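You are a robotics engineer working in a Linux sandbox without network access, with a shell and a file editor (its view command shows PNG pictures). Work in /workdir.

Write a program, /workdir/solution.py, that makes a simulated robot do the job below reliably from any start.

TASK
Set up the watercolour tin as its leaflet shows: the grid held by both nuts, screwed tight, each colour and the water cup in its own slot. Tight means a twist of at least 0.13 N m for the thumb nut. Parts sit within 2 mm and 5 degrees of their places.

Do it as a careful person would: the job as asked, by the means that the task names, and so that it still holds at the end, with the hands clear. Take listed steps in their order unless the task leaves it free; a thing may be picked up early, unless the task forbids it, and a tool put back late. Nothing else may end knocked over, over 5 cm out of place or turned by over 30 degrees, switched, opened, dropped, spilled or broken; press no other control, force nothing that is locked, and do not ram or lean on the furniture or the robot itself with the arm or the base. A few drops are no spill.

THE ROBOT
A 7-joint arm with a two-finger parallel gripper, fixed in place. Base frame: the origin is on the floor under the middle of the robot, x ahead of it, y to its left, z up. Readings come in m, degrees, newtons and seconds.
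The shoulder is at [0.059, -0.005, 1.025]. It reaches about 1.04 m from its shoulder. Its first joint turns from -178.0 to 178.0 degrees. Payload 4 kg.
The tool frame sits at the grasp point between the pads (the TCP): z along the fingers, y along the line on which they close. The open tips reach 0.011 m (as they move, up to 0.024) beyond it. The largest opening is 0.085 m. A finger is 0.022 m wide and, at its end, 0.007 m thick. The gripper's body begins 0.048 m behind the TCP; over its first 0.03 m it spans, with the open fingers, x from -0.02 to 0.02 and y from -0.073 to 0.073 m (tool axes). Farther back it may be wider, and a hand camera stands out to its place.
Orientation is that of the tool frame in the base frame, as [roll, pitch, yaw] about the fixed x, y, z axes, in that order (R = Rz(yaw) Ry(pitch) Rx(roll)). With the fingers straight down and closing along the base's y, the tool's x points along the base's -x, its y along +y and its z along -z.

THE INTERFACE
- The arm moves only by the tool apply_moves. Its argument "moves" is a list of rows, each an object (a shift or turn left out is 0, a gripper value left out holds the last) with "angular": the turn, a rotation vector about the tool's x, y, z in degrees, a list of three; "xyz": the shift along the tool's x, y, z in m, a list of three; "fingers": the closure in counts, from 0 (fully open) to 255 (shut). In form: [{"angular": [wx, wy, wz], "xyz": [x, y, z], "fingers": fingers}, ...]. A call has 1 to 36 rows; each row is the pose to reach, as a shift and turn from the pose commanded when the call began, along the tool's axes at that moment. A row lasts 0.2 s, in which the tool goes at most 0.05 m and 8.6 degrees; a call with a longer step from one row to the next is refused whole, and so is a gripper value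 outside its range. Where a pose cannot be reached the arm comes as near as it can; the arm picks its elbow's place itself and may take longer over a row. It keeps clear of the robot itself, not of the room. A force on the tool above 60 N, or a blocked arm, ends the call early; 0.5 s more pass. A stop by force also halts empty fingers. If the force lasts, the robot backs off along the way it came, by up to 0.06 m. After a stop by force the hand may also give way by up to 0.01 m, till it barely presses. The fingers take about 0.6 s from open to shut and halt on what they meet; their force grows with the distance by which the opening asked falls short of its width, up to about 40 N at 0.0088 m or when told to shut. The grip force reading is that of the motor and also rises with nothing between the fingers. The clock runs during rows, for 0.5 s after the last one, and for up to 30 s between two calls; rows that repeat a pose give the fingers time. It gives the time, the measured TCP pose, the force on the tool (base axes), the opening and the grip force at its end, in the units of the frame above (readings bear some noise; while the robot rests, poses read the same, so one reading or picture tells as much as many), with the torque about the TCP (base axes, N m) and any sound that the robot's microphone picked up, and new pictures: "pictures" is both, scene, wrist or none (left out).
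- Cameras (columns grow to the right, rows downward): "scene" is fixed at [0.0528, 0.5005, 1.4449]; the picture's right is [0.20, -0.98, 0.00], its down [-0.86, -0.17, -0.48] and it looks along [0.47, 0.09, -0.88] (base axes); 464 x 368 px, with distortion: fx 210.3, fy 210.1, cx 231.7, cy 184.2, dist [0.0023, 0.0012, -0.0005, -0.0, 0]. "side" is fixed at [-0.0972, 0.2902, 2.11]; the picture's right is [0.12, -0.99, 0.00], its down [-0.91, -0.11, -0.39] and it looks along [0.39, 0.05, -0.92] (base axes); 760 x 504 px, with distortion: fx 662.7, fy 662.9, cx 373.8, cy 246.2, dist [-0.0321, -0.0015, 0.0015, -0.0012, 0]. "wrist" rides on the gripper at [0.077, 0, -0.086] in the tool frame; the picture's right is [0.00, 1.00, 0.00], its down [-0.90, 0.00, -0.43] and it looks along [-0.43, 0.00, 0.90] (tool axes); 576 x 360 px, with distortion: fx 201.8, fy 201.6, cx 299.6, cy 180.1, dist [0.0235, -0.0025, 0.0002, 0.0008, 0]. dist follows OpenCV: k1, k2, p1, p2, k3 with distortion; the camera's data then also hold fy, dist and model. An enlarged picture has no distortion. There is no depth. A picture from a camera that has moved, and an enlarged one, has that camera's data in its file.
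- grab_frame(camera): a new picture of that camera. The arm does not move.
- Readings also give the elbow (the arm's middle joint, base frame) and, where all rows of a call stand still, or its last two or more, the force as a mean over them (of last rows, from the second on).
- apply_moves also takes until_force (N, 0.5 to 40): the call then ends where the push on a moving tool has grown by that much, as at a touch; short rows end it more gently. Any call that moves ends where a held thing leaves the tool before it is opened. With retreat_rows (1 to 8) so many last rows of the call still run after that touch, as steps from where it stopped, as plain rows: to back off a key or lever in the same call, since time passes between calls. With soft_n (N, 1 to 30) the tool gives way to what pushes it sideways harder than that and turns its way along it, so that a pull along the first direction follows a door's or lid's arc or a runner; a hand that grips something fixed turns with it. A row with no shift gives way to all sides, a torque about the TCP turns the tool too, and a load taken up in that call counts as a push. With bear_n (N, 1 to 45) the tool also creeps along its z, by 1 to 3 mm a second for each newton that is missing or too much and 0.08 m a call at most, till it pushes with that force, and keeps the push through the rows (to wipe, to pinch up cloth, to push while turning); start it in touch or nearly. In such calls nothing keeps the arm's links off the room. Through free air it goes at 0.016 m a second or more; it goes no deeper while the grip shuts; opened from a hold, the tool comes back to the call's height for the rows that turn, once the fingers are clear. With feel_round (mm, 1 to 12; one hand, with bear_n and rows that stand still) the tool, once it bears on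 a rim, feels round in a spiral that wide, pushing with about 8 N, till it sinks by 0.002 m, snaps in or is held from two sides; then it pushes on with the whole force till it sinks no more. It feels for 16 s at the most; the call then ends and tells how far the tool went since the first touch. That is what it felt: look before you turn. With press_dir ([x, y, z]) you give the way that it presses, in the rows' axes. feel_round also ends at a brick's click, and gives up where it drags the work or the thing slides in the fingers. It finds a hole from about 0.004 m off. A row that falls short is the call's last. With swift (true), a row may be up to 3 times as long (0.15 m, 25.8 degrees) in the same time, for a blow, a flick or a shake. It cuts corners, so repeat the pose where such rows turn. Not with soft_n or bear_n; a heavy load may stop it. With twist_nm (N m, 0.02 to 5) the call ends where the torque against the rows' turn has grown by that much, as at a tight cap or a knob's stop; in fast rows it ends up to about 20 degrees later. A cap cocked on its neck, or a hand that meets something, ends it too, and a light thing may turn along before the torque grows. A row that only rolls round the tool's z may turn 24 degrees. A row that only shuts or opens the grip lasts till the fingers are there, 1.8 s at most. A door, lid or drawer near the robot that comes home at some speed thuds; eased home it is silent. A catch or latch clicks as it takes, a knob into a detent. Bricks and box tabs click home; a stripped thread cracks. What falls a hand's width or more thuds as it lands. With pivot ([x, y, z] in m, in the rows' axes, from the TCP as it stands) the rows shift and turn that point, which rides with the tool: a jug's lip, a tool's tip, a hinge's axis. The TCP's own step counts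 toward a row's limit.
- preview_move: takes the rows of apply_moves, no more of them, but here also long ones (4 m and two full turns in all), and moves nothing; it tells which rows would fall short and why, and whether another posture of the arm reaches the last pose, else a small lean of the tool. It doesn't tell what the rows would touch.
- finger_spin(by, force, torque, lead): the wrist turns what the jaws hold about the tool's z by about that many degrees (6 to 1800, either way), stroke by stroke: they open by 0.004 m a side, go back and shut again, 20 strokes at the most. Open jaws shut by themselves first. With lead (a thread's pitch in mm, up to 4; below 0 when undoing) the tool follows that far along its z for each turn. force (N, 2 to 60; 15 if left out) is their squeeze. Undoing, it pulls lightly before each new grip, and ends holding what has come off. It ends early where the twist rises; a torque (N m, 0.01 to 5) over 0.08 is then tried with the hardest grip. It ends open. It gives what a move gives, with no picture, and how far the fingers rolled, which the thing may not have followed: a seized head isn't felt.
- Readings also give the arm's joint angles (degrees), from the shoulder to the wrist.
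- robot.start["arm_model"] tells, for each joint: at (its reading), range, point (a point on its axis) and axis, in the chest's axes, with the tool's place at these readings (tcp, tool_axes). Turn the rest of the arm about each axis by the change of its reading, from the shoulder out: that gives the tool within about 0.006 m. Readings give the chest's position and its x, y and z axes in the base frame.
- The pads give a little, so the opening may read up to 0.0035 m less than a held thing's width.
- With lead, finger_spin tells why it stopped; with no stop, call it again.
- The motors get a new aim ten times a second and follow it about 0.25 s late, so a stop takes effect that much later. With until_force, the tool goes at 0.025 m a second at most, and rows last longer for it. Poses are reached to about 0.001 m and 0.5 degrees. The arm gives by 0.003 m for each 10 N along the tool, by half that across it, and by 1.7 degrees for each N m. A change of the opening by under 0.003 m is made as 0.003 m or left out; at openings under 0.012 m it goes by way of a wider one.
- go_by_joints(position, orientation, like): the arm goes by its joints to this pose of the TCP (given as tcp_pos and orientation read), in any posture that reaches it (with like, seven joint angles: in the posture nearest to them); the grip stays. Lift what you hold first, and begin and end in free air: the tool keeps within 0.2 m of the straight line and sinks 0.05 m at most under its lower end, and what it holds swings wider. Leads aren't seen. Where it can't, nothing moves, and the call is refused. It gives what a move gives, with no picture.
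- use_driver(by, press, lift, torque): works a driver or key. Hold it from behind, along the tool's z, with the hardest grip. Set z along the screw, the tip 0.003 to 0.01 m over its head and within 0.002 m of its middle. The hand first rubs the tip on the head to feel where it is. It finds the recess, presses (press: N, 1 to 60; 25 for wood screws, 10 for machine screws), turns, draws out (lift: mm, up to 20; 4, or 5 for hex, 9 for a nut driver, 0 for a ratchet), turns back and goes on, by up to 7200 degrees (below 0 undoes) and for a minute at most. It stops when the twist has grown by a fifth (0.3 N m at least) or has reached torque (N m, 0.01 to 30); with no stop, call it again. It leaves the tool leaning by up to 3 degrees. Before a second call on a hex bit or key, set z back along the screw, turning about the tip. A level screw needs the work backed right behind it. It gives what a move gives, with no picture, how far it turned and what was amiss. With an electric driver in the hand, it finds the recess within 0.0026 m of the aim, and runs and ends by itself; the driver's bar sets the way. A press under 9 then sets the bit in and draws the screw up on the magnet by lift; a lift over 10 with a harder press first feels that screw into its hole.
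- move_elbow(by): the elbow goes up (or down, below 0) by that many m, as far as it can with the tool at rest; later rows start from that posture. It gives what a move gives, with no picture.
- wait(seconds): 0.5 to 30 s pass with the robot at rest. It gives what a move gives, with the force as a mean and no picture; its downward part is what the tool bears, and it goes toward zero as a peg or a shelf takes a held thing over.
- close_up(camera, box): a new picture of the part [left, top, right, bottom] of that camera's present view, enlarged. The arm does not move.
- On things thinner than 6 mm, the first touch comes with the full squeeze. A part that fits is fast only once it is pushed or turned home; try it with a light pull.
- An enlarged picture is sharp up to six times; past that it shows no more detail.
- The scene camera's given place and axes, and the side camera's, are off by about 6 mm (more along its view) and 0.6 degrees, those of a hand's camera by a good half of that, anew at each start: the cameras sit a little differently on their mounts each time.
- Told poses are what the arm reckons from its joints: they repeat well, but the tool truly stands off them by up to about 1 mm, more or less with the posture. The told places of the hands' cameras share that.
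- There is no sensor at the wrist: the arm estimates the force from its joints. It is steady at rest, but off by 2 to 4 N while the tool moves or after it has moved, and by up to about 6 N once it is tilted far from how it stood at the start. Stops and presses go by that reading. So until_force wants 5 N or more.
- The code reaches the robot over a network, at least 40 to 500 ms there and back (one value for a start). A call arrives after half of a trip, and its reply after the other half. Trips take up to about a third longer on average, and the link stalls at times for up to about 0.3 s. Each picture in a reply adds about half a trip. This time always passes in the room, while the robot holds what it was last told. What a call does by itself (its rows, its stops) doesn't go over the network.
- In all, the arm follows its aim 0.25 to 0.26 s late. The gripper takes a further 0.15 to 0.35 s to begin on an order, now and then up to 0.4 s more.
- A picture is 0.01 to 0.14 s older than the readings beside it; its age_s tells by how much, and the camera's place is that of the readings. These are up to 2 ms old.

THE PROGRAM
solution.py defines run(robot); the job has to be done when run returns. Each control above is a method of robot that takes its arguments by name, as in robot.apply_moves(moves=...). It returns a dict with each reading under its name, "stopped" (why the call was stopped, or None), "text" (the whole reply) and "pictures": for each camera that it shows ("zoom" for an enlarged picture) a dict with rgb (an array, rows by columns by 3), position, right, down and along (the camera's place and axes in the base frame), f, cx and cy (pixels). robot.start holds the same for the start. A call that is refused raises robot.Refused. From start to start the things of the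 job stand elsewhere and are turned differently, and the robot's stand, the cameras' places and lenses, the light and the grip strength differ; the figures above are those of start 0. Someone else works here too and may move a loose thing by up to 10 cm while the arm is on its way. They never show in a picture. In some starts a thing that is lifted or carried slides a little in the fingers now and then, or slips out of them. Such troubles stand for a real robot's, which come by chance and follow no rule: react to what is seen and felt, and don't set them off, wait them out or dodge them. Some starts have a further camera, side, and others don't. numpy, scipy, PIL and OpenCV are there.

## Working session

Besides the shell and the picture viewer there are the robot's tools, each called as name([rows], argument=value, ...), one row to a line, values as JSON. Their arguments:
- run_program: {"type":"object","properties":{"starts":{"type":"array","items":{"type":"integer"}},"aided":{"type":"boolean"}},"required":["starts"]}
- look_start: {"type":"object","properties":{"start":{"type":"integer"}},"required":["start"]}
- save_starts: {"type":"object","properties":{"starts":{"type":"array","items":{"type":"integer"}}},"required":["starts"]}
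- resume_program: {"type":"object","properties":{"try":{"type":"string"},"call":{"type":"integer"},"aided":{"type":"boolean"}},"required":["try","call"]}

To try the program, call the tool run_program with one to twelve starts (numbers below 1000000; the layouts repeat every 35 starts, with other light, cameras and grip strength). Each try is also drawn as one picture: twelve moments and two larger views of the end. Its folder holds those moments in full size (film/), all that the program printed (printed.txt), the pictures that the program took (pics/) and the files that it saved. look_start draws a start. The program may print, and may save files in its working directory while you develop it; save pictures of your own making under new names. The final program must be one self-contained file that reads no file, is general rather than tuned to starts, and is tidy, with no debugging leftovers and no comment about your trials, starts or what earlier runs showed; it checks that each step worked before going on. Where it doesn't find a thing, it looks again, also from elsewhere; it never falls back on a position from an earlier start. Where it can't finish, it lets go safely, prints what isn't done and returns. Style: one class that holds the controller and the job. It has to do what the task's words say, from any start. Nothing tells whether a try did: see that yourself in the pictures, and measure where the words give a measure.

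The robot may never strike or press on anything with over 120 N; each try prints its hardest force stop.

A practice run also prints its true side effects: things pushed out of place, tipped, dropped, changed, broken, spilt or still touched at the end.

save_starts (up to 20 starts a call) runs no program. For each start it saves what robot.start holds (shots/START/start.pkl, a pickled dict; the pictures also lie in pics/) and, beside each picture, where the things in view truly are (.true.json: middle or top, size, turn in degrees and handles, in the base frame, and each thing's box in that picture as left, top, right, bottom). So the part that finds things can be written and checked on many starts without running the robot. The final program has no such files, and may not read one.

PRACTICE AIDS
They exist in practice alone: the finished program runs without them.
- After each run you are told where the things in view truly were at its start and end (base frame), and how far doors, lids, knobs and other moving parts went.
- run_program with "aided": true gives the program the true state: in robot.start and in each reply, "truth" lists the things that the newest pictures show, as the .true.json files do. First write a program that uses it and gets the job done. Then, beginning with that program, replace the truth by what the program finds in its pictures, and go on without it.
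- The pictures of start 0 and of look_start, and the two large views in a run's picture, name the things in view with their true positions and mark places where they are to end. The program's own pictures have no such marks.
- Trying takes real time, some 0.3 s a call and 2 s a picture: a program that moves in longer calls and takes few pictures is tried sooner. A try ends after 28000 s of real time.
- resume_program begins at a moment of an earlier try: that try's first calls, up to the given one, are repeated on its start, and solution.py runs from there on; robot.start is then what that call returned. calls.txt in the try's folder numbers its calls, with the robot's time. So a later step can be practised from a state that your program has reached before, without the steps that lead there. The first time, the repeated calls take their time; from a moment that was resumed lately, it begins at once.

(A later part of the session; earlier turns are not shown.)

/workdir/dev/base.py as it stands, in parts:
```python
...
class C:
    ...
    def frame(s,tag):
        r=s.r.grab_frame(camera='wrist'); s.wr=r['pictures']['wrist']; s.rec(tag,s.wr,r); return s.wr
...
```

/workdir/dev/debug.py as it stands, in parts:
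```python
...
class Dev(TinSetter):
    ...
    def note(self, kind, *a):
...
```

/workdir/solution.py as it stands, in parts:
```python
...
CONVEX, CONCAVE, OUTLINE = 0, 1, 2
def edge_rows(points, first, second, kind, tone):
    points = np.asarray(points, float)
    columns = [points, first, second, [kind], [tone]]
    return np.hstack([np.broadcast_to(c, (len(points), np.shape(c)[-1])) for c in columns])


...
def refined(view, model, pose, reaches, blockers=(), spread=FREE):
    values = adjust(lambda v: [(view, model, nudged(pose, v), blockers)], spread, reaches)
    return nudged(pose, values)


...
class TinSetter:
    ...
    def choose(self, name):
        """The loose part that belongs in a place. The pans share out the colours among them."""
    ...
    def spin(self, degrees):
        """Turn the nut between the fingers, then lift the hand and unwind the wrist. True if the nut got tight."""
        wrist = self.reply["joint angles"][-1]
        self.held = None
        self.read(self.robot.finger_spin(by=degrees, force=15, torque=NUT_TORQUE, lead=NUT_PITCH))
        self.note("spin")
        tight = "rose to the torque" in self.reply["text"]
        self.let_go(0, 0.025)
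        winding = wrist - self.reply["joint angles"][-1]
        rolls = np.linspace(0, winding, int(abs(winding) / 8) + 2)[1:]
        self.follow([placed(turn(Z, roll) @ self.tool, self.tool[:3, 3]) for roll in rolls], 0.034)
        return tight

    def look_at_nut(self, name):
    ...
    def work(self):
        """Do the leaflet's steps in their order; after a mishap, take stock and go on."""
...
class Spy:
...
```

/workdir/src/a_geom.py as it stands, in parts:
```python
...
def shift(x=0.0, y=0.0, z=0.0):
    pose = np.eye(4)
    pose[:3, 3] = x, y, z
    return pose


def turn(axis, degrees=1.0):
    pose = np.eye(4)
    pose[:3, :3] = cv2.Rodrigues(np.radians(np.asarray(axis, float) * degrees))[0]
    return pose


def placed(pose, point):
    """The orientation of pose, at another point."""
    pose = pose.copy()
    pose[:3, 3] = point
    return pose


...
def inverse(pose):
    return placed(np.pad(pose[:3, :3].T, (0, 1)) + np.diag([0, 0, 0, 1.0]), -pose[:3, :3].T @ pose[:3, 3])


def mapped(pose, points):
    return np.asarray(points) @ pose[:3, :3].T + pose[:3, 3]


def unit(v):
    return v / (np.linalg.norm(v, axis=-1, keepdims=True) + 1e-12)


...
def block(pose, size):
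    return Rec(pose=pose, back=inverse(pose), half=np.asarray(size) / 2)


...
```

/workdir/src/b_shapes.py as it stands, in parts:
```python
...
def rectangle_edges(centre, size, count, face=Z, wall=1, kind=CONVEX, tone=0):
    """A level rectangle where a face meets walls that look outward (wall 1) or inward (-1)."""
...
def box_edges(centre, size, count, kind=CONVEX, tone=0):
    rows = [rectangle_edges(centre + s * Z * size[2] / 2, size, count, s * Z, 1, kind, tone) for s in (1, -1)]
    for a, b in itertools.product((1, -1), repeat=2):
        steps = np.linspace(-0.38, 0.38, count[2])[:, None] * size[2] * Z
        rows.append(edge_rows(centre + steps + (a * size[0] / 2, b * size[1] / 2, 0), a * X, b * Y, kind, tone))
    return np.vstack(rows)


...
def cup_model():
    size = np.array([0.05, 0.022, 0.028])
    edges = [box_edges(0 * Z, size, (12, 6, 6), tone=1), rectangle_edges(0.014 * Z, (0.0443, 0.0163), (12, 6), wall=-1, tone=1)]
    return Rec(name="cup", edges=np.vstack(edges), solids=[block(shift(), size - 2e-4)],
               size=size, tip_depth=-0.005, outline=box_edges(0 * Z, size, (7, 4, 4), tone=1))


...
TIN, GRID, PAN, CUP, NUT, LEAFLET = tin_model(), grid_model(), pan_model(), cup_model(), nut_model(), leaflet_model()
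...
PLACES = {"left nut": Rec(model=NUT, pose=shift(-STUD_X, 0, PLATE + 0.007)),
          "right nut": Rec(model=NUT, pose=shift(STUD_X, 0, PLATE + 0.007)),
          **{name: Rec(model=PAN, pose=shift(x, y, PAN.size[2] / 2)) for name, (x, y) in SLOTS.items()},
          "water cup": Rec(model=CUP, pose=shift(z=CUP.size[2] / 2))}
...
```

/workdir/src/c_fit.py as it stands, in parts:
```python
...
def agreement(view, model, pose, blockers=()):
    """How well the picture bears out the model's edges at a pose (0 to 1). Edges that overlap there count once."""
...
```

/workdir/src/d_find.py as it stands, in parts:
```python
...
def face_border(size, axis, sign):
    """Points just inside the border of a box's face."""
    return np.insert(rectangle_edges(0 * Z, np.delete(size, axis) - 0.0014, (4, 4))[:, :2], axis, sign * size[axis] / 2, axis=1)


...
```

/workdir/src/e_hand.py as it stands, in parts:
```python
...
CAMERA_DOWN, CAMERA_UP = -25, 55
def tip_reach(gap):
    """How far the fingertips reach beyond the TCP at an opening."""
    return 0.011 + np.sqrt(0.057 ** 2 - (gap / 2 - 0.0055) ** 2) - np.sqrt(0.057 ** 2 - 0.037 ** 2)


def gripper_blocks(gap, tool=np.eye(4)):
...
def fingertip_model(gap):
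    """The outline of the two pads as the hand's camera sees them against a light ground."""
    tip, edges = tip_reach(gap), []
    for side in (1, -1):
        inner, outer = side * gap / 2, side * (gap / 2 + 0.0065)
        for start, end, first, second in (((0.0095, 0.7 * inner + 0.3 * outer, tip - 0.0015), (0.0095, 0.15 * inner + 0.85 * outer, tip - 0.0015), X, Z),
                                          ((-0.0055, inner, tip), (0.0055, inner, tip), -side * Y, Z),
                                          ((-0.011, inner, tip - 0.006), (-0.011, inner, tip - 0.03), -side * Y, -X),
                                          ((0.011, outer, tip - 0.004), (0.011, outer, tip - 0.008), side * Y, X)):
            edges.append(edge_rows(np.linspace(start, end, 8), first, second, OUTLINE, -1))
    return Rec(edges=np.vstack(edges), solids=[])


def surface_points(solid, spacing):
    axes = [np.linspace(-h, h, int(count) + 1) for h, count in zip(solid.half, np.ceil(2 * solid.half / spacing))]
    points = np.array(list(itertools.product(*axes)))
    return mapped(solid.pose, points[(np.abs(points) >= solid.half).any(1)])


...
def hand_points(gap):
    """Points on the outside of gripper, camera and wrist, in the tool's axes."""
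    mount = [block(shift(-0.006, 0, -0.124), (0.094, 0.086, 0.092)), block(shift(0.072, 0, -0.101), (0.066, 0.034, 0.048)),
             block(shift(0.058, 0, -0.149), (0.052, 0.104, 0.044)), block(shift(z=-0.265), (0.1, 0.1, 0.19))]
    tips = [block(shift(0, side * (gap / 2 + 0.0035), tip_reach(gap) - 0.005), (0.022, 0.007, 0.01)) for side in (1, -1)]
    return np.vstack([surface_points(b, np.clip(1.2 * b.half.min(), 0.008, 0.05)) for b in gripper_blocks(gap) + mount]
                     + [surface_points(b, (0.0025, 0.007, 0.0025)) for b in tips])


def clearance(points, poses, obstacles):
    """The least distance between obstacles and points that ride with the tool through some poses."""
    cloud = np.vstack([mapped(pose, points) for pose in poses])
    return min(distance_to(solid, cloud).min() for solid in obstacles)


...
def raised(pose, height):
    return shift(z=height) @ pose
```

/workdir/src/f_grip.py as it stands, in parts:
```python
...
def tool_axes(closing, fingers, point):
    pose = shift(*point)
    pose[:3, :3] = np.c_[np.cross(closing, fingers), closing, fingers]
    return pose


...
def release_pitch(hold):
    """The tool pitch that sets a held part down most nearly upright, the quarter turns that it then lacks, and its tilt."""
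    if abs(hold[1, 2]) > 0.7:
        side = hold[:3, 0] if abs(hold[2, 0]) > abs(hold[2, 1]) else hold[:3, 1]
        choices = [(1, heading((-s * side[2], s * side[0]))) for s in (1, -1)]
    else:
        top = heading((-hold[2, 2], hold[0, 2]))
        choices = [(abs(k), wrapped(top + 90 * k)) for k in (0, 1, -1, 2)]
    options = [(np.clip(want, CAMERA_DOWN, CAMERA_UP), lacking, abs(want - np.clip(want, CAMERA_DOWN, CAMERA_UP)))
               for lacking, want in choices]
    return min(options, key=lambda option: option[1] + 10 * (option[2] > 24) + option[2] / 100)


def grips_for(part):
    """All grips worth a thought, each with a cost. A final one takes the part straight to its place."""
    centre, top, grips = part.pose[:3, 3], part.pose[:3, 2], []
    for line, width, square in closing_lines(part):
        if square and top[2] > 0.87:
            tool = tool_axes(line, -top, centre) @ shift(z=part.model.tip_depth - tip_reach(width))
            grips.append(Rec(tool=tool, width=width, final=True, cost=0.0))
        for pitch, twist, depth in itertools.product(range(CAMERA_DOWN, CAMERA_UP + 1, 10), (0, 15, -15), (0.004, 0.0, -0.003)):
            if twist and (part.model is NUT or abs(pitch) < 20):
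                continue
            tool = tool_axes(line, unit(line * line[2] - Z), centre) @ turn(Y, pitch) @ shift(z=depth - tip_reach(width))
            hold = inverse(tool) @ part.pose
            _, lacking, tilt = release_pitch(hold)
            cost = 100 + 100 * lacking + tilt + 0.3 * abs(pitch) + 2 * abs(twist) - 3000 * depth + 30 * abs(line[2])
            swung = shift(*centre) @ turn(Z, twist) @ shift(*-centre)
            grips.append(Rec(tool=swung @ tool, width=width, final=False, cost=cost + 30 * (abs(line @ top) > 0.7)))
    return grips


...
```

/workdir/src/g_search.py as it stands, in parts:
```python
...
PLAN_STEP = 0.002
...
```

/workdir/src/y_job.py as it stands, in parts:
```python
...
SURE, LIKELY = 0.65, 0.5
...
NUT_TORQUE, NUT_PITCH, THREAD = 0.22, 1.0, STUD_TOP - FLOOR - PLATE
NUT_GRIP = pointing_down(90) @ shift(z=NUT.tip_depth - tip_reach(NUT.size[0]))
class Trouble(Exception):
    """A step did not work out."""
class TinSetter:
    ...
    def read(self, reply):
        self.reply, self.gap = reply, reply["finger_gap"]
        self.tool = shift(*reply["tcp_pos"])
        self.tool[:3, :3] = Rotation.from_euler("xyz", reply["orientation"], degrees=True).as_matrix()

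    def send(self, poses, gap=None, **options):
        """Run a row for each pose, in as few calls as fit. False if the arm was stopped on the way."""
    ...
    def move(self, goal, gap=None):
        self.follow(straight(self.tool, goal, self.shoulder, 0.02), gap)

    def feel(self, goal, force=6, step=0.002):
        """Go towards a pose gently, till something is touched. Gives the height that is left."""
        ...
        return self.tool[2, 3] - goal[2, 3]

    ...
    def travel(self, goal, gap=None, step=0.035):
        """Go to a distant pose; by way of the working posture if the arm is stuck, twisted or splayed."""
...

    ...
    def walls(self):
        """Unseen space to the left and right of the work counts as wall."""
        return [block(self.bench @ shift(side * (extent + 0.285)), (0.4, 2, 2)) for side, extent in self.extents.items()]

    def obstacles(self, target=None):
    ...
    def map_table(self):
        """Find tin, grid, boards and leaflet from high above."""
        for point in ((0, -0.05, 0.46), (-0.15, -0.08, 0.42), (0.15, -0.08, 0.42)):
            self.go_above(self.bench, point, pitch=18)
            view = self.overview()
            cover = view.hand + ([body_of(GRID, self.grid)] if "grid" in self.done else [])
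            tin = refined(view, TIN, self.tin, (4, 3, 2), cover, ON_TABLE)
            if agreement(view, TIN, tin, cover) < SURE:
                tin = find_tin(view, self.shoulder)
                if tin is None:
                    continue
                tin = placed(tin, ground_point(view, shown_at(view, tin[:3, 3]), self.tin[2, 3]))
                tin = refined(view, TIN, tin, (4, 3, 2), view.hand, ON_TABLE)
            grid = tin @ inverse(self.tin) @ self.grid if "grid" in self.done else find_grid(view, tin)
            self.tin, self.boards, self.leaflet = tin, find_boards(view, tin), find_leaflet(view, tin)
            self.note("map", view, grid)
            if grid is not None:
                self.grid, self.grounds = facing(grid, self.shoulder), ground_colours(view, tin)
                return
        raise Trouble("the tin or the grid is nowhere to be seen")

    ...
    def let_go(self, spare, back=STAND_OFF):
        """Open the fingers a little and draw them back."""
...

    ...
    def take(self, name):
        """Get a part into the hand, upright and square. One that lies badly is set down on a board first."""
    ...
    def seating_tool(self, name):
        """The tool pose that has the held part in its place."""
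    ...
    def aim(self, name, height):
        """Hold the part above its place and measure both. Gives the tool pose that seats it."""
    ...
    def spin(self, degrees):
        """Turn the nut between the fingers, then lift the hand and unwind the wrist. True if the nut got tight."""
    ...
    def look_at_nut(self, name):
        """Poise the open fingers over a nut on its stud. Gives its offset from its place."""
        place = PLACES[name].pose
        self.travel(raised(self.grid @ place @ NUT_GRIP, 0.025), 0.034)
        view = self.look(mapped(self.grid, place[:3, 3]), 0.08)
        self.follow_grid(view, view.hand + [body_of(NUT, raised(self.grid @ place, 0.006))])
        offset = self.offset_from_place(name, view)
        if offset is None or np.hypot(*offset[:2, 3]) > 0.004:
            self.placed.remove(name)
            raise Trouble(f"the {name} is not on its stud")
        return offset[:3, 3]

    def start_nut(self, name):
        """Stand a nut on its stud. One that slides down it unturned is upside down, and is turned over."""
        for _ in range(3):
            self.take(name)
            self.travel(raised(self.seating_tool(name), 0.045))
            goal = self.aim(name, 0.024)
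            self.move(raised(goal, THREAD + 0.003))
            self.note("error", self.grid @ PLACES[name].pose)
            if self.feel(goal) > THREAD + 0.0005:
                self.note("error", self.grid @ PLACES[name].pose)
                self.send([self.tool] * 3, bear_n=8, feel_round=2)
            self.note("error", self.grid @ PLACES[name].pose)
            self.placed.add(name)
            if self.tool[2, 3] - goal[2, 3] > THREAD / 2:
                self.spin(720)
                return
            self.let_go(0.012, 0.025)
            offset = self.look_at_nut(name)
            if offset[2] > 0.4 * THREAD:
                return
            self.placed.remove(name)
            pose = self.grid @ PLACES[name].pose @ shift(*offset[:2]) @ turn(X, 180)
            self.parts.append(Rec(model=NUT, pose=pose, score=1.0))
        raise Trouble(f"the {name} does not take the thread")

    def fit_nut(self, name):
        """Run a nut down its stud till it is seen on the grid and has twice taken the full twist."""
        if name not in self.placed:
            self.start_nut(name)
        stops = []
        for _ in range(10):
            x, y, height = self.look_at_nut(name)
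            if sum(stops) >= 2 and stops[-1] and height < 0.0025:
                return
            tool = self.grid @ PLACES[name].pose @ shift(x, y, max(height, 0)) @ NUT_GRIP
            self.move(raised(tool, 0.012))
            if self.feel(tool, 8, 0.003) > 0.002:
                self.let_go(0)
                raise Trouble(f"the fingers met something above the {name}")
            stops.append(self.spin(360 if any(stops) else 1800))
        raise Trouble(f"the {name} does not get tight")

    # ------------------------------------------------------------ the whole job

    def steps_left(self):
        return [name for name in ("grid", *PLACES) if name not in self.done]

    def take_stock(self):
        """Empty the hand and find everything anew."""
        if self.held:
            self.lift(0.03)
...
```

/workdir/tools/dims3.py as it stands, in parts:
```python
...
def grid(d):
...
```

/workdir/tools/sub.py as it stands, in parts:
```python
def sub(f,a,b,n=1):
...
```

```bash
cd /workdir && cat tools/sub.py && cat > /tmp/e1.py <<'E'
exec(open('tools/sub.py').read())
s = open(J).read()
a, b = s.index('    def start_nut(self, name):'), s.index('    # ------------------------------------------------------------ the whole job')
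s = s[:a] + '''    def start_nut(self, name):
        """Stand a nut on its stud and, if the thread bears it, give it its first turns."""
        self.take(name)
        self.travel(raised(self.seating_tool(name), 0.045))
        goal = self.aim(name, 0.024)
        self.move(raised(goal, THREAD + 0.003))
        self.note("error", self.grid @ PLACES[name].pose)
        if self.feel(goal) > THREAD + 0.0005:
            self.note("error", self.grid @ PLACES[name].pose)
            self.send([self.tool] * 3, bear_n=8, feel_round=2)
        self.note("error", self.grid @ PLACES[name].pose)
        self.placed.add(name)
        if self.tool[2, 3] - goal[2, 3] > THREAD / 2:
            self.spin(720)
        else:
            self.let_go(0.012, 0.025)

    def run_down(self, name):
        """Turn a nut till it is seen on the grid and has twice taken the full twist. False if it turns idly there."""
        stops, idle = [], 0
        for _ in range(10):
            pose, down = self.look_at_nut(name)
            if down and sum(stops) >= 2 and stops[-1]:
                return True
            if down and idle == 2:
                self.placed.remove(name)
                self.parts.append(Rec(model=NUT, pose=pose @ turn(X, 180), score=1.0))
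                return False
            self.move(raised(pose @ NUT_GRIP, 0.012))
            if self.feel(pose @ NUT_GRIP, 8, 0.003) > 0.002:
                self.let_go(0)
                raise Trouble(f"the fingers met something above the {name}")
            stops.append(self.spin(360 if any(stops) else 1800))
            idle = idle + 1 if down and not any(stops) else 0
        raise Trouble(f"the {name} does not get tight")

    def fit_nut(self, name):
        """Screw a nut tight. One that turns idly at the foot of its stud is upside down, and is turned over."""
        for _ in range(3):
            if name not in self.placed:
                self.start_nut(name)
            if self.run_down(name):
                return
        raise Trouble(f"the {name} does not take the thread")

''' + s[b:]
open(J, 'w').write(s)
sub(J, '''        """Poise the open fingers over a nut on its stud. Gives its offset from its place."""''', '''        """Poise the open fingers over a nut on its stud. Gives its pose, and whether it is down on the grid."""''')
sub(J, '''        return offset[:3, 3]

    def start_nut''', '''        return self.grid @ place @ shift(*offset[:2, 3], max(offset[2, 3], 0)), offset[2, 3] < 0.0025

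    def start_nut''')
sub(J, '''        if agreement(view, TIN, tin, cover) < SURE:
            raise Trouble("the tin is not where it was")''', '''        if agreement(view, TIN, tin, cover) < LIKELY:
            raise Trouble("the tin is not where it was")''')
sub(J, '''        return [block(self.bench @ shift(side * (extent + 0.285)), (0.4, 2, 2)) for side, extent in self.extents.items()]''',
'''        return [block(self.bench @ shift(side * (extent + 0.285)), (0.4, 2, 2))
                for side, extent in self.extents.items()]''')
sub('src/b_shapes.py', '''    edges = [box_edges(0 * Z, size, (12, 6, 6), tone=1), rectangle_edges(0.014 * Z, (0.0443, 0.0163), (12, 6), wall=-1, tone=1)]''',
'''    edges = [box_edges(0 * Z, size, (12, 6, 6), tone=1),
             rectangle_edges(0.014 * Z, (0.0443, 0.0163), (12, 6), wall=-1, tone=1)]''')
sub('src/d_find.py', '''    return np.insert(rectangle_edges(0 * Z, np.delete(size, axis) - 0.0014, (4, 4))[:, :2], axis, sign * size[axis] / 2, axis=1)''',
'''    border = rectangle_edges(0 * Z, np.delete(size, axis) - 0.0014, (4, 4))[:, :2]
    return np.insert(border, axis, sign * size[axis] / 2, axis=1)''')
E
python3 /tmp/e1.py; cat src/g_search.py
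```

```text
def sub(f,a,b,n=1):
    s=open(f).read(); assert s.count(a)>=1,(f,a)
    if n: assert s.count(a)==n,(f,a,s.count(a))
    open(f,'w').write(s.replace(a,b))
J='/workdir/src/y_job.py'


# ---------------------------------------------------------------- finding the large things

PLAN_STEP = 0.002


def light_rectangles(view):
    """Light four-cornered patches, as they would lie a metre below the camera: middle, length, width and heading."""
    light = view.levels[..., 3]
    for level in np.linspace(0.45, 0.92, 8) * np.percentile(light, 99.8):
        for contour in cv2.findContours((light > level).astype(np.uint8), cv2.RETR_LIST, cv2.CHAIN_APPROX_NONE)[0]:
            if cv2.contourArea(contour) > 250:
                outline = ground_point(view, contour[:, 0], view.pose[2, 3] - 1)[:, :2].astype(np.float32)
                middle, (length, width), yaw = cv2.minAreaRect(outline)
                if cv2.contourArea(outline) > 0.85 * length * width:
                    yield np.array(middle), max(length, width), min(length, width), yaw + 90 * (width > length)


def facing(pose, shoulder):
    """Of the two ways to read a symmetric thing's pose, the one whose y leads away from the robot."""
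    return pose if pose[:3, 1] @ (pose[:3, 3] - shoulder) > 0 else pose @ turn(Z, 180)


def find_tin(view, shoulder):
    """The tin's pose from its white floor and dark rim, or None."""
    eye, best = view.pose[:3, 3], (0.6, None)
    for middle, length, width, yaw in light_rectangles(view):
        scale = 0.414 / (length + width)
        point = eye + scale * (np.r_[middle, eye[2] - 1] - eye) - FLOOR * Z
        if 1.7 < length / width < 2.2 and np.linalg.norm(point - shoulder) < 1.1:
            pose = refined(view, TIN, placed(turn(Z, yaw), point), (8, 6, 4, 2), view.hand, (15, 15, 15, 0.01, 0.01, 4))
            best = max(best, (agreement(view, TIN, pose, view.hand), facing(pose, shoulder)), key=lambda b: b[0])
    return best[1]


def plan_of(view, frame):
    """The picture as seen from straight above on the level of a frame, and the plan's middle cell."""
    xs, ys = np.meshgrid(np.arange(-350, 351), np.arange(-180, 181))
    uv = shown_at(view, mapped(frame, np.dstack([xs, ys, 0 * xs]) * PLAN_STEP))
    return sampled(view.rgb, uv) * in_picture(view, uv)[..., None]


def best_match(plan, frame, patches, yaws):
    """Where a pattern of weighted rectangles (x, y, length, width, weight) fits a plan best: pose and score."""
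    best, half = (-np.inf, None), int(max(np.hypot(*patch[2:4]) for patch in patches) / 2 / PLAN_STEP) + 5
    for yaw in yaws:
        pattern = np.zeros((2 * half + 1, 2 * half + 1), np.float32)
        for x, y, length, width, weight in patches:
            outline = mapped(turn(Z, yaw), np.array([(1, 1, 0), (1, -1, 0), (-1, -1, 0), (-1, 1, 0)]) * (length / 2, width / 2, 0) + (x, y, 0))
            cv2.fillConvexPoly(pattern, np.rint((outline[:, :2] / PLAN_STEP + half) * 16).astype(np.int32), weight, shift=4)
        pattern /= np.where(pattern > 0, pattern[pattern > 0].sum(), -pattern[pattern < 0].sum())
        _, score, _, cell = cv2.minMaxLoc(cv2.filter2D(plan.astype(np.float32), -1, pattern, borderType=cv2.BORDER_CONSTANT))
        offset = (np.array(cell) - np.array(plan.shape[::-1]) // 2) * PLAN_STEP
        best = max(best, (score, frame @ shift(*offset) @ turn(Z, yaw)), key=lambda b: b[0])
    return best[1], best[0]


def tint(rgb):
    """Colour without brightness: red against blue, and green against the two."""
    red, green, blue = np.moveaxis(np.log(np.asarray(rgb) + 8), -1, 0)
    return np.stack([red - blue, 2 * green - red - blue], axis=-1)


def woodiness(rgb, white):
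    warmth = tint(rgb / white * white.mean())[..., 0]
    return np.clip((warmth - 0.15) / 0.15, 0, 1) * np.clip((1.2 - warmth) / 0.2, 0, 1) * (rgb.max(-1) > 40)


def find_grid(view, tin):
    """The grid's pose from the pattern of its slots, or None."""
    frame = raised(tin, BOARD + PLATE)
    light = np.log(plan_of(view, frame).min(2) + 10)
    steps = np.clip(np.hypot(*np.gradient(light)) / 0.04, 0, 1)
    patches = [(0, 0, 0.255, 0.127, 1), (0, 0, 0.245, 0.117, -1)]
    for x, y in SLOTS.values():
        patches += [(x, y, 0.027, 0.041, 1), (x, y, 0.017, 0.031, -1)]
    pose, _ = best_match(steps, frame, patches, range(-90, 90, 3))
    pose = refined(view, GRID, raised(pose, -PLATE), (6, 5, 4, 3, 2), view.hand, (8, 8, 12, 5, 5, 4))
    return pose if agreement(view, GRID, pose, view.hand) > 0.5 else None


def find_boards(view, tin):
    """The two boards, as blocks."""
    frame = raised(tin, BOARD)
    wood, boards = woodiness(plan_of(view, frame), view.white), []
    for length, width in BOARD_SIZES:
        patches = [(0, 0, length + 0.03, width + 0.03, -1), (0, 0, length, width, 1)]
        pose, score = best_match(wood, frame, patches, range(-40, 41, 2))
        if score > 0.3:
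            edges = Rec(edges=rectangle_edges(0 * Z, (length, width), (30, 30)), solids=[])
            pose = refined(view, edges, pose, (4, 3, 2), view.hand, LEVEL)
            boards.append(block(raised(pose, -BOARD / 2), (length, width, BOARD)))
            outline = mapped(inverse(frame) @ pose, [(length * a, width * b, 0) for a, b in ((0.5, 0.5), (0.5, -0.5), (-0.5, -0.5), (-0.5, 0.5))])
            cv2.fillConvexPoly(wood, np.rint(outline[:, :2] / PLAN_STEP + (350, 180)).astype(np.int32), 0)
    return boards


def find_leaflet(view, tin):
    """The leaflet's sides as blocks. Its foot is a long step from the table to white card behind the tin."""
    light = np.log(plan_of(view, tin).min(2) + 10)
    step = np.clip(np.roll(light, -2, axis=0) - np.roll(light, 2, axis=0), 0, 0.15) / 0.15
    step[:180 + int(0.085 / PLAN_STEP)] = 0
    pose, score = best_match(step, tin, [(0, -0.02, 0.42, 0.03, -1), (0, 0, 0.42, 0.003, 1)], range(-40, 41))
    return [block(pose @ side, (0.44, 0.3, 0.06)) for side in LEAFLET.sides if score > 0.35]


# ---------------------------------------------------------------- spotting small things

def covered(view, solids):
    """A mask of where blocks show in a picture."""
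    mask = np.zeros(view.rgb.shape[:2], np.uint8)
    for solid in solids:
        points = mapped(inverse(view.pose) @ solid.pose, np.array(list(itertools.product((1, -1), repeat=3))) * solid.half)
        outline = np.clip(pixels(view, points), -3000, 3000).astype(np.int32)
        cv2.fillConvexPoly(mask, cv2.convexHull(outline), 1)
    return mask > 0


def oddness(view, table, wood, scale, known):
    """How much each pixel (0 to 1) differs from table and wood, by its tint or by being white."""
    colour, (first, second) = tint(view.rgb), tint(np.array([table, wood]))
    share = np.clip((colour - first) @ (second - first) / np.sum((second - first) ** 2), 0, 1.25)
    coloured = np.linalg.norm(colour - first - share[..., None] * (second - first), axis=2)
    light = view.levels[..., 3]
    usual = np.percentile(light[~known], 70)
    around = cv2.medianBlur(np.where(known, usual, light).astype(np.uint8), int(30 * scale) * 2 + 1) + 1.0
    odd = np.maximum((coloured - 0.15) / 0.15, (light / np.maximum(around, 0.85 * usual) - 1.22) / 0.15)
    return np.clip(odd, 0, 1) * (around > 0.5 * usual)


def changes(view, frame, earlier, scale):
    """How much each pixel (0 to 1) differs from an earlier picture of what lies round a frame."""
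    uv = np.dstack(np.meshgrid(np.arange(view.rgb.shape[1]), np.arange(view.rgb.shape[0])))
    points = mapped(earlier.frame @ inverse(frame), ground_point(view, uv, frame[2, 3] + PLATE))
    now, before = np.log(view.rgb + 10), np.log(sampled(earlier.rgb, shown_at(earlier, points)) + 10)
    before += np.median(now - before)
    slack = np.ones((int(1.5 * scale) * 2 + 1,) * 2)
    excess = np.maximum(now - cv2.dilate(before, slack), cv2.erode(before, slack) - now).max(2)
    return np.clip((excess - 0.05) / 0.07, 0, 1)


def spots(odd, scale):
    """Pixels where something small stands out, the clearest first; scale is in pixels per mm."""
    odd, window = odd.astype(np.float32), np.ones((int(9 * scale) * 2 + 1,) * 2)
    odd = (odd + cv2.morphologyEx(cv2.dilate(odd, np.ones((3, 3))), cv2.MORPH_CLOSE, window)) / 2
    peaks = cv2.GaussianBlur(odd, (0, 0), 10 * scale) - 1.1 * cv2.GaussianBlur(odd, (0, 0), 28 * scale)
    rows, columns = np.nonzero((peaks > 0.1) & (peaks >= cv2.dilate(peaks, window)))
    return np.c_[columns, rows][np.argsort(-peaks[rows, columns])]


def ground_colours(view, tin):
    """The colours of the table and of the boards."""
    plan = plan_of(view, tin)[130:230, 100:600].reshape(-1, 3)
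    wooden = woodiness(plan, view.white) > 0.5
    plain = ~wooden & (plan.max(1) > 0.25 * view.white.max()) & (plan.min(1) < 0.62 * view.white.min())
    return np.median(plan[plain], axis=0), np.median(plan[wooden], axis=0)


# ---------------------------------------------------------------- the camera's seat on the hand

def calibration_scene(views, tips, tin, values):
    mount, tin = nudged(np.eye(4), values[:6]), nudged(tin, values[6:])
    sights = [(v, TIN, tin, v.hand) for v in views] + [(v, fingertip_model(v.gap), v.tool, []) for v in tips]
    return [(Rec(**{**vars(v), "pose": v.pose @ mount}), *rest) for v, *rest in sights]


def calibration(views, tips, tin):
    """Corrections to the camera's and the tin's pose, from views of the tin and of the fingertips, and their worst score."""
    spread = (5, 5, 4, 1, 1, 1, 10, 10, 10, 0.01, 0.01, 3)
    values = adjust(lambda v: calibration_scene(views, [], tin, v), spread, (10, 8, 6, 4, 3, 2, 1.5, 1))
    values = adjust(lambda v: calibration_scene(views, tips, tin, v), spread, (4, 3, 3, 2, 1.5, 1, 0.7, 0.5), values)
    return values, min(agreement(*sight) for sight in calibration_scene(views, tips, tin, values))
```

```bash
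cd /workdir && cat runs/0*/log.txt 2>/dev/null | grep ' spin ' | grep -o "stopped: [^']*" | sort | uniq -c; cat > /tmp/e2.py <<'E'
exec(open('tools/sub.py').read())
G='src/g_search.py'
sub(J, '''unwind the wrist. True if the nut got tight."""''', '''unwind the wrist. Gives why the turn ended."""''')
sub(J, '''        tight = "rose to the torque" in self.reply["text"]
''', '''        stop = self.reply["stopped"] or ""
''')
sub(J, "        return tight\n", "        return stop\n")
sub(J, '''        stops, idle = [], 0
''', '''        tight, idle = [], 0
''')
sub(J, "if down and sum(stops) >= 2 and stops[-1]:", "if down and sum(tight) >= 2 and tight[-1]:")
sub(J, '''            stops.append(self.spin(360 if any(stops) else 1800))
            idle = idle + 1 if down and not any(stops) else 0
''', '''            stop = self.spin(360 if any(tight) else 1800)
            tight.append("rose to the torque" in stop)
            idle = idle + 1 if down and not stop and not any(tight) else 0
''')
sub(G, '''PLAN_STEP = 0.002
''', '''PLAN_STEP = 0.002
SQUARE = np.array([(1, 1, 0), (1, -1, 0), (-1, -1, 0), (-1, 1, 0)]) / 2
''')
sub(G, '''            pose = refined(view, TIN, placed(turn(Z, yaw), point), (8, 6, 4, 2), view.hand, (15, 15, 15, 0.01, 0.01, 4))
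''', '''            guess = placed(turn(Z, yaw), point)
            pose = refined(view, TIN, guess, (8, 6, 4, 2), view.hand, (15, 15, 15, 0.01, 0.01, 4))
''')
sub(G, '''"""The picture as seen from straight above on the level of a frame, and the plan's middle cell."""''', '''"""The picture as seen from straight above on the level of a frame."""''')
sub(G, '''            outline = mapped(turn(Z, yaw), np.array([(1, 1, 0), (1, -1, 0), (-1, -1, 0), (-1, 1, 0)]) * (length / 2, width / 2, 0) + (x, y, 0))
            cv2.fillConvexPoly(pattern, np.rint((outline[:, :2] / PLAN_STEP + half) * 16).astype(np.int32), weight, shift=4)
''', '''            outline = mapped(turn(Z, yaw), SQUARE * (length, width, 0) + (x, y, 0))[:, :2] / PLAN_STEP + half
            cv2.fillConvexPoly(pattern, np.rint(outline * 16).astype(np.int32), weight, shift=4)
''')
sub(G, '''        _, score, _, cell = cv2.minMaxLoc(cv2.filter2D(plan.astype(np.float32), -1, pattern, borderType=cv2.BORDER_CONSTANT))
''', '''        scores = cv2.filter2D(plan.astype(np.float32), -1, pattern, borderType=cv2.BORDER_CONSTANT)
        _, score, _, cell = cv2.minMaxLoc(scores)
''')
sub(G, '''[(length * a, width * b, 0) for a, b in ((0.5, 0.5), (0.5, -0.5), (-0.5, -0.5), (-0.5, 0.5))])''', '''SQUARE * (length, width, 0))''')
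sub(G, '''        points = mapped(inverse(view.pose) @ solid.pose, np.array(list(itertools.product((1, -1), repeat=3))) * solid.half)
''', '''        points = mapped(inverse(view.pose) @ solid.pose, solid.half * list(itertools.product((1, -1), repeat=3)))
''')
sub(G, '''"""Corrections to the camera's and the tin's pose, from views of the tin and of the fingertips, and their worst score."""''', '''"""Corrections to the poses of camera and tin, from views of tin and fingertips, and the worst view's score."""''')
F='src/f_grip.py'
sub(F, '''"""The tool pitch that sets a held part down most nearly upright, the quarter turns that it then lacks, and its tilt."""''', '''"""The tool pitch that sets a held part down most nearly upright, the quarter turns then lacking, and the tilt."""''')
sub(F, '''        for pitch, twist, depth in itertools.product(range(CAMERA_DOWN, CAMERA_UP + 1, 10), (0, 15, -15), (0.004, 0.0, -0.003)):
''', '''        for pitch, twist, depth in itertools.product(pitches, (0, 15, -15), (0.004, 0.0, -0.003)):
''')
sub(F, '''    centre, top, grips = part.pose[:3, 3], part.pose[:3, 2], []
''', '''    centre, top, pitches, grips = part.pose[:3, 3], part.pose[:3, 2], range(CAMERA_DOWN, CAMERA_UP + 1, 10), []
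''')
sub(F, '''            tool = tool_axes(line, unit(line * line[2] - Z), centre) @ turn(Y, pitch) @ shift(z=depth - tip_reach(width))
            hold = inverse(tool) @ part.pose
            _, lacking, tilt = release_pitch(hold)
''', '''            tool = tool_axes(line, unit(line * line[2] - Z), centre) @ turn(Y, pitch)
            tool = tool @ shift(z=depth - tip_reach(width))
            _, lacking, tilt = release_pitch(inverse(tool) @ part.pose)
''')
H='src/e_hand.py'
s=open(H).read()
a,b=s.index("        inner, outer = side * gap / 2"), s.index("    return Rec(edges=np.vstack(edges), solids=[])")
s=s[:a]+'''        inner, outer = side * gap / 2, side * (gap / 2 + 0.0065)
        crest = [(0.0095, inner + share * (outer - inner), tip - 0.0015) for share in (0.3, 0.85)]
        for start, end, first, second in ((*crest, X, Z),
                                          ((-0.0055, inner, tip), (0.0055, inner, tip), -side * Y, Z),
                                          ((-0.011, inner, tip - 0.006), (-0.011, inner, tip - 0.03), -side * Y, -X),
                                          ((0.011, outer, tip - 0.004), (0.011, outer, tip - 0.008), side * Y, X)):
            edges.append(edge_rows(np.linspace(start, end, 8), first, second, OUTLINE, -1))
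'''+s[b:]
a,b=s.index("    mount = [block(shift(-0.006"), s.index("def clearance(")
s=s[:a]+'''    body = gripper_blocks(gap) + [block(shift(-0.006, 0, -0.124), (0.094, 0.086, 0.092)),
                                  block(shift(0.072, 0, -0.101), (0.066, 0.034, 0.048)),
                                  block(shift(0.058, 0, -0.149), (0.052, 0.104, 0.044)),
                                  block(shift(z=-0.265), (0.1, 0.1, 0.19))]
    tips = [block(shift(0, side * (gap / 2 + 0.0035), tip_reach(gap) - 0.005), (0.022, 0.007, 0.01))
            for side in (1, -1)]
    return np.vstack([surface_points(solid, np.clip(1.2 * solid.half.min(), 0.008, 0.05)) for solid in body]
                     + [surface_points(solid, (0.0025, 0.007, 0.0025)) for solid in tips])


'''+s[b:]
open(H,'w').write(s)
E
python3 /tmp/e2.py; tools/build.sh final; awk 'length>120 {print FNR": "$0}' solution.py; python3 -m pyflakes solution.py 2>&1 | head; sed -n 40,100p src/a_geom.py | grep -n '^def ' | tr '\n' ' '; cat src/z_run.py
cat > dev/m6.py <<'E'
class D2(Dev):
    flipped = False
    def start_nut(self, name):
        if not self.flipped:
            self.flipped = True
            p = self.choose(name); p.pose = p.pose @ turn(X, 180)
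        super().start_nut(name)
    def steps_left(self):
        return [n for n in ('grid', 'left nut', 'right nut') if n not in self.done]
    def inspect(self): pass
def run(robot):
    D2(Spy(robot)).work()
E
tools/build.sh m6
```

```text
      2 stopped: the grip shut on nothing
    183 stopped: the twist at the wrist rose to the torque asked for
python3.13: No module named pyflakes
1:def inverse(pose): 5:def mapped(pose, points): 9:def unit(v): 13:def rotation_vector(pose): 17:def angle_between(a, b): 21:def heading(v): 25:def wrapped(degrees): 29:def close_to(a, b, distance, degrees): 34:def aligning(a, b): 39:def pointing_down(yaw, pitch=0.0): 44:def block(pose, size): 48:def distance_to(solid, points): 54:def hidden_by(solid, eye, points): 

def run(robot):
    TinSetter(robot).work()
```

run_program(starts=[10,12,22,33], aided=true)

```text
start 10: the program ran to its end; ended at 920 s after 212 calls; force stops 0; side effects: none; picture: runs/025_start10/film.png
truly, at the start (base frame, m): studio paint tin middle [0.511, 0.417, 0.749], turned -45.0 degrees; pan grid middle [0.299, 0.642, 0.76], turned -44.0 degrees; water cup middle [0.176, 0.54, 0.759], turned -150.0 degrees; yellow paint pan middle [0.574, 0.088, 0.753], turned 110.0 degrees; orange paint pan middle [0.507, 0.192, 0.754], turned 75.0 degrees; red paint pan middle [0.803, 0.34, 0.748], turned -134.0 degrees; pink paint pan middle [0.597, 0.244, 0.757], turned -154.0 degrees; purple paint pan middle [0.852, 0.209, 0.757], turned -132.0 degrees; blue paint pan middle [0.681, 0.066, 0.757], turned 85.0 degrees; teal paint pan middle [0.82, 0.055, 0.748], turned -173.0 degrees; green paint pan middle [0.665, 0.228, 0.757], turned 48.0 degrees; brown paint pan middle [0.767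, 0.158, 0.757], turned -52.0 degrees; black paint pan middle [0.433, 0.331, 0.748], turned 37.0 degrees; thumb nut middle [0.271, 0.525, 0.756], turned 95.0 degrees; thumb nut middle [0.35, 0.375, 0.747], turned 78.0 degrees; pan board middle [0.69, 0.187, 0.744], turned -44.0 degrees
truly, at the end (base frame, m): studio paint tin middle [0.512, 0.415, 0.749], turned -45.0 degrees; pan grid middle [0.512, 0.414, 0.755], turned -45.0 degrees; water cup middle [0.181, 0.536, 0.754], turned -154.0 degrees; yellow paint pan middle [0.574, 0.088, 0.753], turned 110.0 degrees; orange paint pan middle [0.507, 0.192, 0.754], turned 75.0 degrees; red paint pan middle [0.803, 0.34, 0.748], turned -134.0 degrees; pink paint pan middle [0.597, 0.244, 0.757], turned -154.0 degrees; purple paint pan middle [0.852, 0.209, 0.757], turned -132.0 degrees; blue paint pan middle [0.681, 0.066, 0.757], turned 85.0 degrees; teal paint pan middle [0.82, 0.055, 0.748], turned -173.0 degrees; green paint pan middle [0.665, 0.228, 0.757], turned 48.0 degrees; brown paint pan middle [0.767, 0.158, 0.757], turned -52.0 degrees; black paint pan middle [0.433, 0.331, 0.748], turned 37.0 degrees; thumb nut middle [0.436, 0.491, 0.757], turned 92.0 degrees; thumb nut middle [0.588, 0.338, 0.757], turned -118.0 degrees; pan board middle [0.69, 0.187, 0.744], turned -44.0 degrees
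The tin is set up.

start 12: the program ran to its end; ended at 876 s after 207 calls; force stops 0; side effects: none; picture: runs/025_start12/film.png
truly, at the start (base frame, m): studio paint tin middle [0.372, 0.413, 0.749], turned -43.0 degrees; pan grid middle [0.152, 0.639, 0.76], turned -45.0 degrees; water cup middle [-0.036, 0.591, 0.754], turned 116.0 degrees; yellow paint pan middle [0.667, 0.051, 0.748], turned 103.0 degrees; orange paint pan middle [0.479, 0.058, 0.754], turned -31.0 degrees; red paint pan middle [0.713, 0.326, 0.748], turned 39.0 degrees; pink paint pan middle [0.805, 0.226, 0.748], turned -165.0 degrees; purple paint pan middle [0.589, 0.308, 0.757], turned -154.0 degrees; blue paint pan middle [0.259, 0.334, 0.748], turned 66.0 degrees; teal paint pan middle [0.305, 0.264, 0.748], turned 25.0 degrees; green paint pan middle [0.523, 0.455, 0.748], turned 30.0 degrees; brown paint pan middle [0.63, 0.162, 0.757], turned -53.0 degrees; black paint pan middle [0.457, 0.181, 0.757], turned -156.0 degrees; thumb nut middle [0.034, 0.521, 0.747], turned -85.0 degrees; thumb nut middle [0.123, 0.416, 0.747], turned -64.0 degrees; grid board middle [0.129, 0.615, 0.744], turned -45.0 degrees
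truly, at the end (base frame, m): studio paint tin middle [0.373, 0.411, 0.749], turned -43.0 degrees; pan grid middle [0.373, 0.412, 0.755], turned -43.0 degrees; water cup middle [-0.036, 0.591, 0.754], turned 116.0 degrees; yellow paint pan middle [0.667, 0.051, 0.748], turned 103.0 degrees; orange paint pan middle [0.479, 0.058, 0.754], turned -31.0 degrees; red paint pan middle [0.713, 0.326, 0.748], turned 39.0 degrees; pink paint pan middle [0.805, 0.226, 0.748], turned -165.0 degrees; purple paint pan middle [0.589, 0.308, 0.757], turned -154.0 degrees; blue paint pan middle [0.259, 0.334, 0.748], turned 66.0 degrees; teal paint pan middle [0.305, 0.264, 0.748], turned 25.0 degrees; green paint pan middle [0.523, 0.455, 0.748], turned 30.0 degrees; brown paint pan middle [0.63, 0.162, 0.757], turned -53.0 degrees; black paint pan middle [0.457, 0.181, 0.757], turned -156.0 degrees; thumb nut middle [0.452, 0.338, 0.757], turned -135.0 degrees; thumb nut middle [0.294, 0.485, 0.757], turned 18.0 degrees; pan board middle [0.553, 0.191, 0.744], turned -45.0 degrees
The tin is set up.

start 22: the program ran to its end; ended at 1017 s after 254 calls; force stops 0; side effects: none; picture: runs/025_start22/film.png
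truly, at the start (base frame, m): studio paint tin middle [0.334, 0.453, 0.749], turned -45.0 degrees; pan grid middle [0.117, 0.674, 0.76], turned -45.0 degrees; water cup middle [-0.055, 0.784, 0.754], turned -39.0 degrees; yellow paint pan middle [0.467, 0.083, 0.755], turned -1.0 degrees; orange paint pan middle [0.571, 0.31, 0.757], turned -84.0 degrees; red paint pan middle [0.244, 0.355, 0.748], turned 71.0 degrees; pink paint pan middle [0.636, 0.291, 0.757], turned -102.0 degrees; purple paint pan middle [0.138, 0.447, 0.748], turned 101.0 degrees; blue paint pan middle [0.301, 0.26, 0.748], turned -24.0 degrees; teal paint pan middle [0.641, 0.054, 0.748], turned 72.0 degrees; green paint pan middle [0.498, 0.317, 0.757], turned -10.0 degrees; brown paint pan middle [0.606, 0.196, 0.757], turned -51.0 degrees; black paint pan middle [0.661, 0.231, 0.757], turned -63.0 degrees; thumb nut middle [-0.064, 0.622, 0.747], turned -48.0 degrees; thumb nut middle [0.041, 0.531, 0.747], turned -37.0 degrees; watercolour tin leaflet middle [0.527, 0.652, 0.873], turned -43.0 degrees
truly, at the end (base frame, m): studio paint tin middle [0.336, 0.453, 0.749], turned -44.0 degrees; pan grid middle [0.336, 0.453, 0.755], turned -44.0 degrees; water cup middle [-0.055, 0.784, 0.754], turned -39.0 degrees; yellow paint pan middle [0.467, 0.083, 0.755], turned -1.0 degrees; orange paint pan middle [0.571, 0.31, 0.757], turned -84.0 degrees; red paint pan middle [0.244, 0.355, 0.748], turned 71.0 degrees; pink paint pan middle [0.636, 0.291, 0.757], turned -102.0 degrees; purple paint pan middle [0.138, 0.447, 0.748], turned 101.0 degrees; blue paint pan middle [0.301, 0.26, 0.748], turned -24.0 degrees; teal paint pan middle [0.641, 0.054, 0.748], turned 72.0 degrees;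 green paint pan middle [0.498, 0.317, 0.757], turned -10.0 degrees; brown paint pan middle [0.606, 0.196, 0.757], turned -51.0 degrees; black paint pan middle [0.661, 0.231, 0.757], turned -63.0 degrees; thumb nut middle [0.413, 0.377, 0.757], turned -91.0 degrees; thumb nut middle [0.258, 0.528, 0.757], turned 176.0 degrees; pan board middle [0.528, 0.223, 0.744], turned -43.0 degrees
Setback at the right nut: the fingers missed the nut.
The tin is set up.

start 33: the program ran to its end; ended at 908 s after 221 calls; force stops 0; side effects: none; picture: runs/025_start33/film.png
truly, at the start (base frame, m): studio paint tin middle [0.404, 0.382, 0.749], turned -45.0 degrees; pan grid middle [0.187, 0.603, 0.76], turned -45.0 degrees; water cup middle [-0.004, 0.549, 0.754], turned -34.0 degrees; yellow paint pan middle [0.743, 0.068, 0.748], turned -105.0 degrees; orange paint pan middle [0.546, 0.076, 0.757], turned 63.0 degrees; red paint pan middle [0.658, 0.039, 0.754], turned 8.0 degrees; pink paint pan middle [0.278, 0.331, 0.748], turned -155.0 degrees; purple paint pan middle [0.495, 0.048, 0.755], turned 123.0 degrees; blue paint pan middle [0.525, 0.154, 0.757], turned -48.0 degrees; teal paint pan middle [0.38, 0.221, 0.748], turned 174.0 degrees; green paint pan middle [0.497, 0.484, 0.748], turned -152.0 degrees; brown paint pan middle [0.665, 0.126, 0.757], turned -53.0 degrees; black paint pan middle [0.441, 0.093, 0.748], turned -127.0 degrees; thumb nut middle [0.112, 0.535, 0.756], turned -53.0 degrees; thumb nut middle [0.123, 0.448, 0.747], turned 59.0 degrees; pan board middle [0.588, 0.156, 0.744], turned -45.0 degrees
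truly, at the end (base frame, m): studio paint tin middle [0.406, 0.38, 0.749], turned -45.0 degrees; pan grid middle [0.406, 0.38, 0.755], turned -45.0 degrees; water cup middle [-0.004, 0.549, 0.754], turned -34.0 degrees; yellow paint pan middle [0.743, 0.068, 0.748], turned -105.0 degrees; orange paint pan middle [0.546, 0.076, 0.757], turned 63.0 degrees; red paint pan middle [0.658, 0.039, 0.754], turned 8.0 degrees; pink paint pan middle [0.278, 0.331, 0.748], turned -155.0 degrees; purple paint pan middle [0.495, 0.048, 0.755], turned 123.0 degrees; blue paint pan middle [0.525, 0.154, 0.757], turned -48.0 degrees; teal paint pan middle [0.38, 0.221, 0.748], turned 174.0 degrees; green paint pan middle [0.497, 0.484, 0.748], turned -152.0 degrees; brown paint pan middle [0.665, 0.126, 0.757], turned -53.0 degrees; black paint pan middle [0.441, 0.093, 0.748], turned -127.0 degrees; thumb nut middle [0.482, 0.304, 0.757], turned -70.0 degrees; thumb nut middle [0.329, 0.456, 0.757], turned -75.0 degrees; pan board middle [0.588, 0.156, 0.744], turned -45.0 degrees
The tin is set up.
```

```bash
cd /workdir; for s in 10 22; do echo == $s; grep 'spin\|pinch nut\|set_down\|done\|!!!\|placed' runs/025_start$s/log.txt | cut -c1-105 | head -32; done; grep -l 'blocked\|leant' runs/025_*/moves.txt; grep -c 'rose to' runs/025_*/log.txt
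```

```text
== 10
53 111s done grid
58 125s pinch nut transfer cost 214 open 0.036 gap 0.0212 f 15 lean/roll [18. 17.  0.] -97.0 err [-0.35 -
64 142s set_down nut tilt 100 low 747.3
71 161s pinch nut transfer cost 103 open 0.036 gap 0.0204 f 14 lean/roll [-14.  -4.   0.] 43.0 err [-0.01
77 176s set_down nut tilt 20 low 750.8
84 196s pinch nut final cost -10 open 0.036 gap 0.0216 f 19 lean/roll [0. 0. 0.] -26.0 err [ 0.42 -0.17 -
91 264s spin ['fingers rolled: 720.0', 'strokes: 6'] None
95 270s placed left nut score 0.96 [-0.65 -0.06  3.59 -0.27  0.68 -0.18] v036
98 335s spin ['fingers rolled: 890.0', 'strokes: 6'] None
102 344s placed left nut score 0.96 [-0.72 -0.13  0.99 -0.03  0.2   0.06] v038
105 400s spin ['fingers rolled: 543.0', 'strokes: 6', 'stopped: the twist at the wrist rose to the torque
109 406s placed left nut score 0.95 [-0.87 -0.04 -0.4  -0.18  1.21 -0.21] v040
112 423s spin ['fingers rolled: 18.0', 'strokes: 2', 'stopped: the twist at the wrist rose to the torque 
116 428s placed left nut score 0.96 [-0.83 -0.09 -0.55 -0.51  1.55 -0.52] v042
116 428s done left nut
121 439s pinch nut final cost -10 open 0.036 gap 0.0220 f 19 lean/roll [1. 0. 0.] -21.0 err [ 0.18  0.5  
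132 459s placed right nut score 0.90 [-0.38 -0.49 -0.29  0.38 -0.17  0.52] v047
135 526s spin ['fingers rolled: 910.0', 'strokes: 6'] None
140 536s placed right nut score 0.92 [-0.67 -1.24 -0.55  0.72  0.88 -0.25] v049
143 603s spin ['fingers rolled: 910.0', 'strokes: 6'] None
148 614s placed right nut score 0.92 [-0.19 -1.39 -1.16 -1.08  1.21 -0.12] v051
153 626s pinch nut transfer cost 218 open 0.036 gap 0.0220 f 20 lean/roll [-24.  -5.   0.] 66.0 err [ 0.4
159 640s set_down nut tilt 100 low 747.2
166 659s pinch nut transfer cost 97 open 0.036 gap 0.0204 f 14 lean/roll [-23.  -9.   0.] 46.0 err [-0.07
172 673s set_down nut tilt 9 low 752.0
179 693s pinch nut final cost -10 open 0.036 gap 0.0220 f 19 lean/roll [ 0. -0.  0.] -18.0 err [ 0.25 -0.
186 754s spin ['fingers rolled: 720.0', 'strokes: 5'] None
190 764s placed right nut score 0.94 [-0.23 -1.1   2.97 -1.12 -0.03  0.08] v058
193 830s spin ['fingers rolled: 910.0', 'strokes: 6'] None
198 840s placed right nut score 0.92 [-0.24 -0.83  0.79 -0.83  0.16  0.38] v060
201 889s spin ['fingers rolled: 525.0', 'strokes: 5', 'stopped: the twist at the wrist rose to the torque
205 898s placed right nut score 0.93 [-0.3  -0.81 -0.64 -0.57 -0.22 -0.32] v062
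== 22
53 107s done grid
58 119s pinch nut transfer cost 212 open 0.036 gap 0.0216 f 21 lean/roll [-23.  11.   0.] -27.0 err [-0.0
64 133s set_down nut tilt 101 low 747.0
71 151s pinch nut transfer cost 103 open 0.036 gap 0.0204 f 14 lean/roll [-15.   0.   0.] 1.0 err [ 0.17 
77 166s set_down nut tilt 20 low 749.1
84 185s pinch nut final cost -10 open 0.036 gap 0.0212 f 21 lean/roll [ 0. -0.  0.] -36.0 err [ 0.27 -0.1
95 207s placed left nut score 0.92 [-1.44 -0.89 -0.06  0.16 -0.25  0.02] v036
98 272s spin ['fingers rolled: 890.0', 'strokes: 6'] None
102 281s placed left nut score 0.93 [-0.74 -1.8  -0.58  0.19  0.72  0.34] v038
105 347s spin ['fingers rolled: 890.0', 'strokes: 6'] None
109 356s placed left nut score 0.92 [-0.81 -1.78 -0.19 -0.07 -0.61  0.04] v040
114 369s pinch nut transfer cost 217 open 0.036 gap 0.0216 f 23 lean/roll [-1. 25.  0.] -68.0 err [-0.17 
120 383s set_down nut tilt 100 low 745.8
127 401s pinch nut transfer cost 103 open 0.036 gap 0.0204 f 15 lean/roll [-15.   2.   0.] 1.0 err [ 0.43
133 416s set_down nut tilt 20 low 749.6
140 439s pinch nut final cost -10 open 0.036 gap 0.0220 f 23 lean/roll [-0. -0.  0.] -18.0 err [ 0.12  0.
151 472s placed left nut score 0.91 [-0.75 -1.19  5.47 -0.06  0.32 -0.02] v047
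154 538s spin ['fingers rolled: 890.0', 'strokes: 6'] None
158 547s placed left nut score 0.92 [-0.8  -1.19  2.84 -0.09  0.54  0.05] v049
161 613s spin ['fingers rolled: 890.0', 'strokes: 6'] None
165 622s placed left nut score 0.91 [-0.79 -1.18  0.42 -0.29  0.12  0.  ] v051
168 666s spin ['fingers rolled: 395.0', 'strokes: 5', 'stopped: the twist at the wrist rose to the torque
172 672s placed left nut score 0.91 [-0.86 -0.71  0.01 -0.91 -0.01  0.02] v053
175 688s spin ['fingers rolled: 22.0', 'strokes: 2', 'stopped: the twist at the wrist rose to the torque 
179 694s placed left nut score 0.92 [-0.98 -0.72 -0.13  0.42  0.56  0.09] v055
179 694s done left nut
184 705s pinch nut final cost -10 open 0.036 gap 0.0156 f 0 lean/roll [-0.  0.  0.] -63.0 err [ 0.05  0.2
186 709s trouble !!! right nut the fingers missed the nut | None
213 761s pinch nut final cost -10 open 0.036 gap 0.0220 f 23 lean/roll [ 0. -0.  0.] -63.0 err [-0.09  0.
224 797s placed right nut score 0.90 [-0.47 -1.61  4.76 -0.06  0.34 -0.03] v078
227 864s spin ['fingers rolled: 920.0', 'strokes: 6'] None
232 875s placed right nut score 0.91 [-0.44 -1.51  2.25 -0.05  0.07 -0.02] v080
runs/025_start10/log.txt:4
runs/025_start12/log.txt:4
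runs/025_start22/log.txt:4
runs/025_start33/log.txt:4
```

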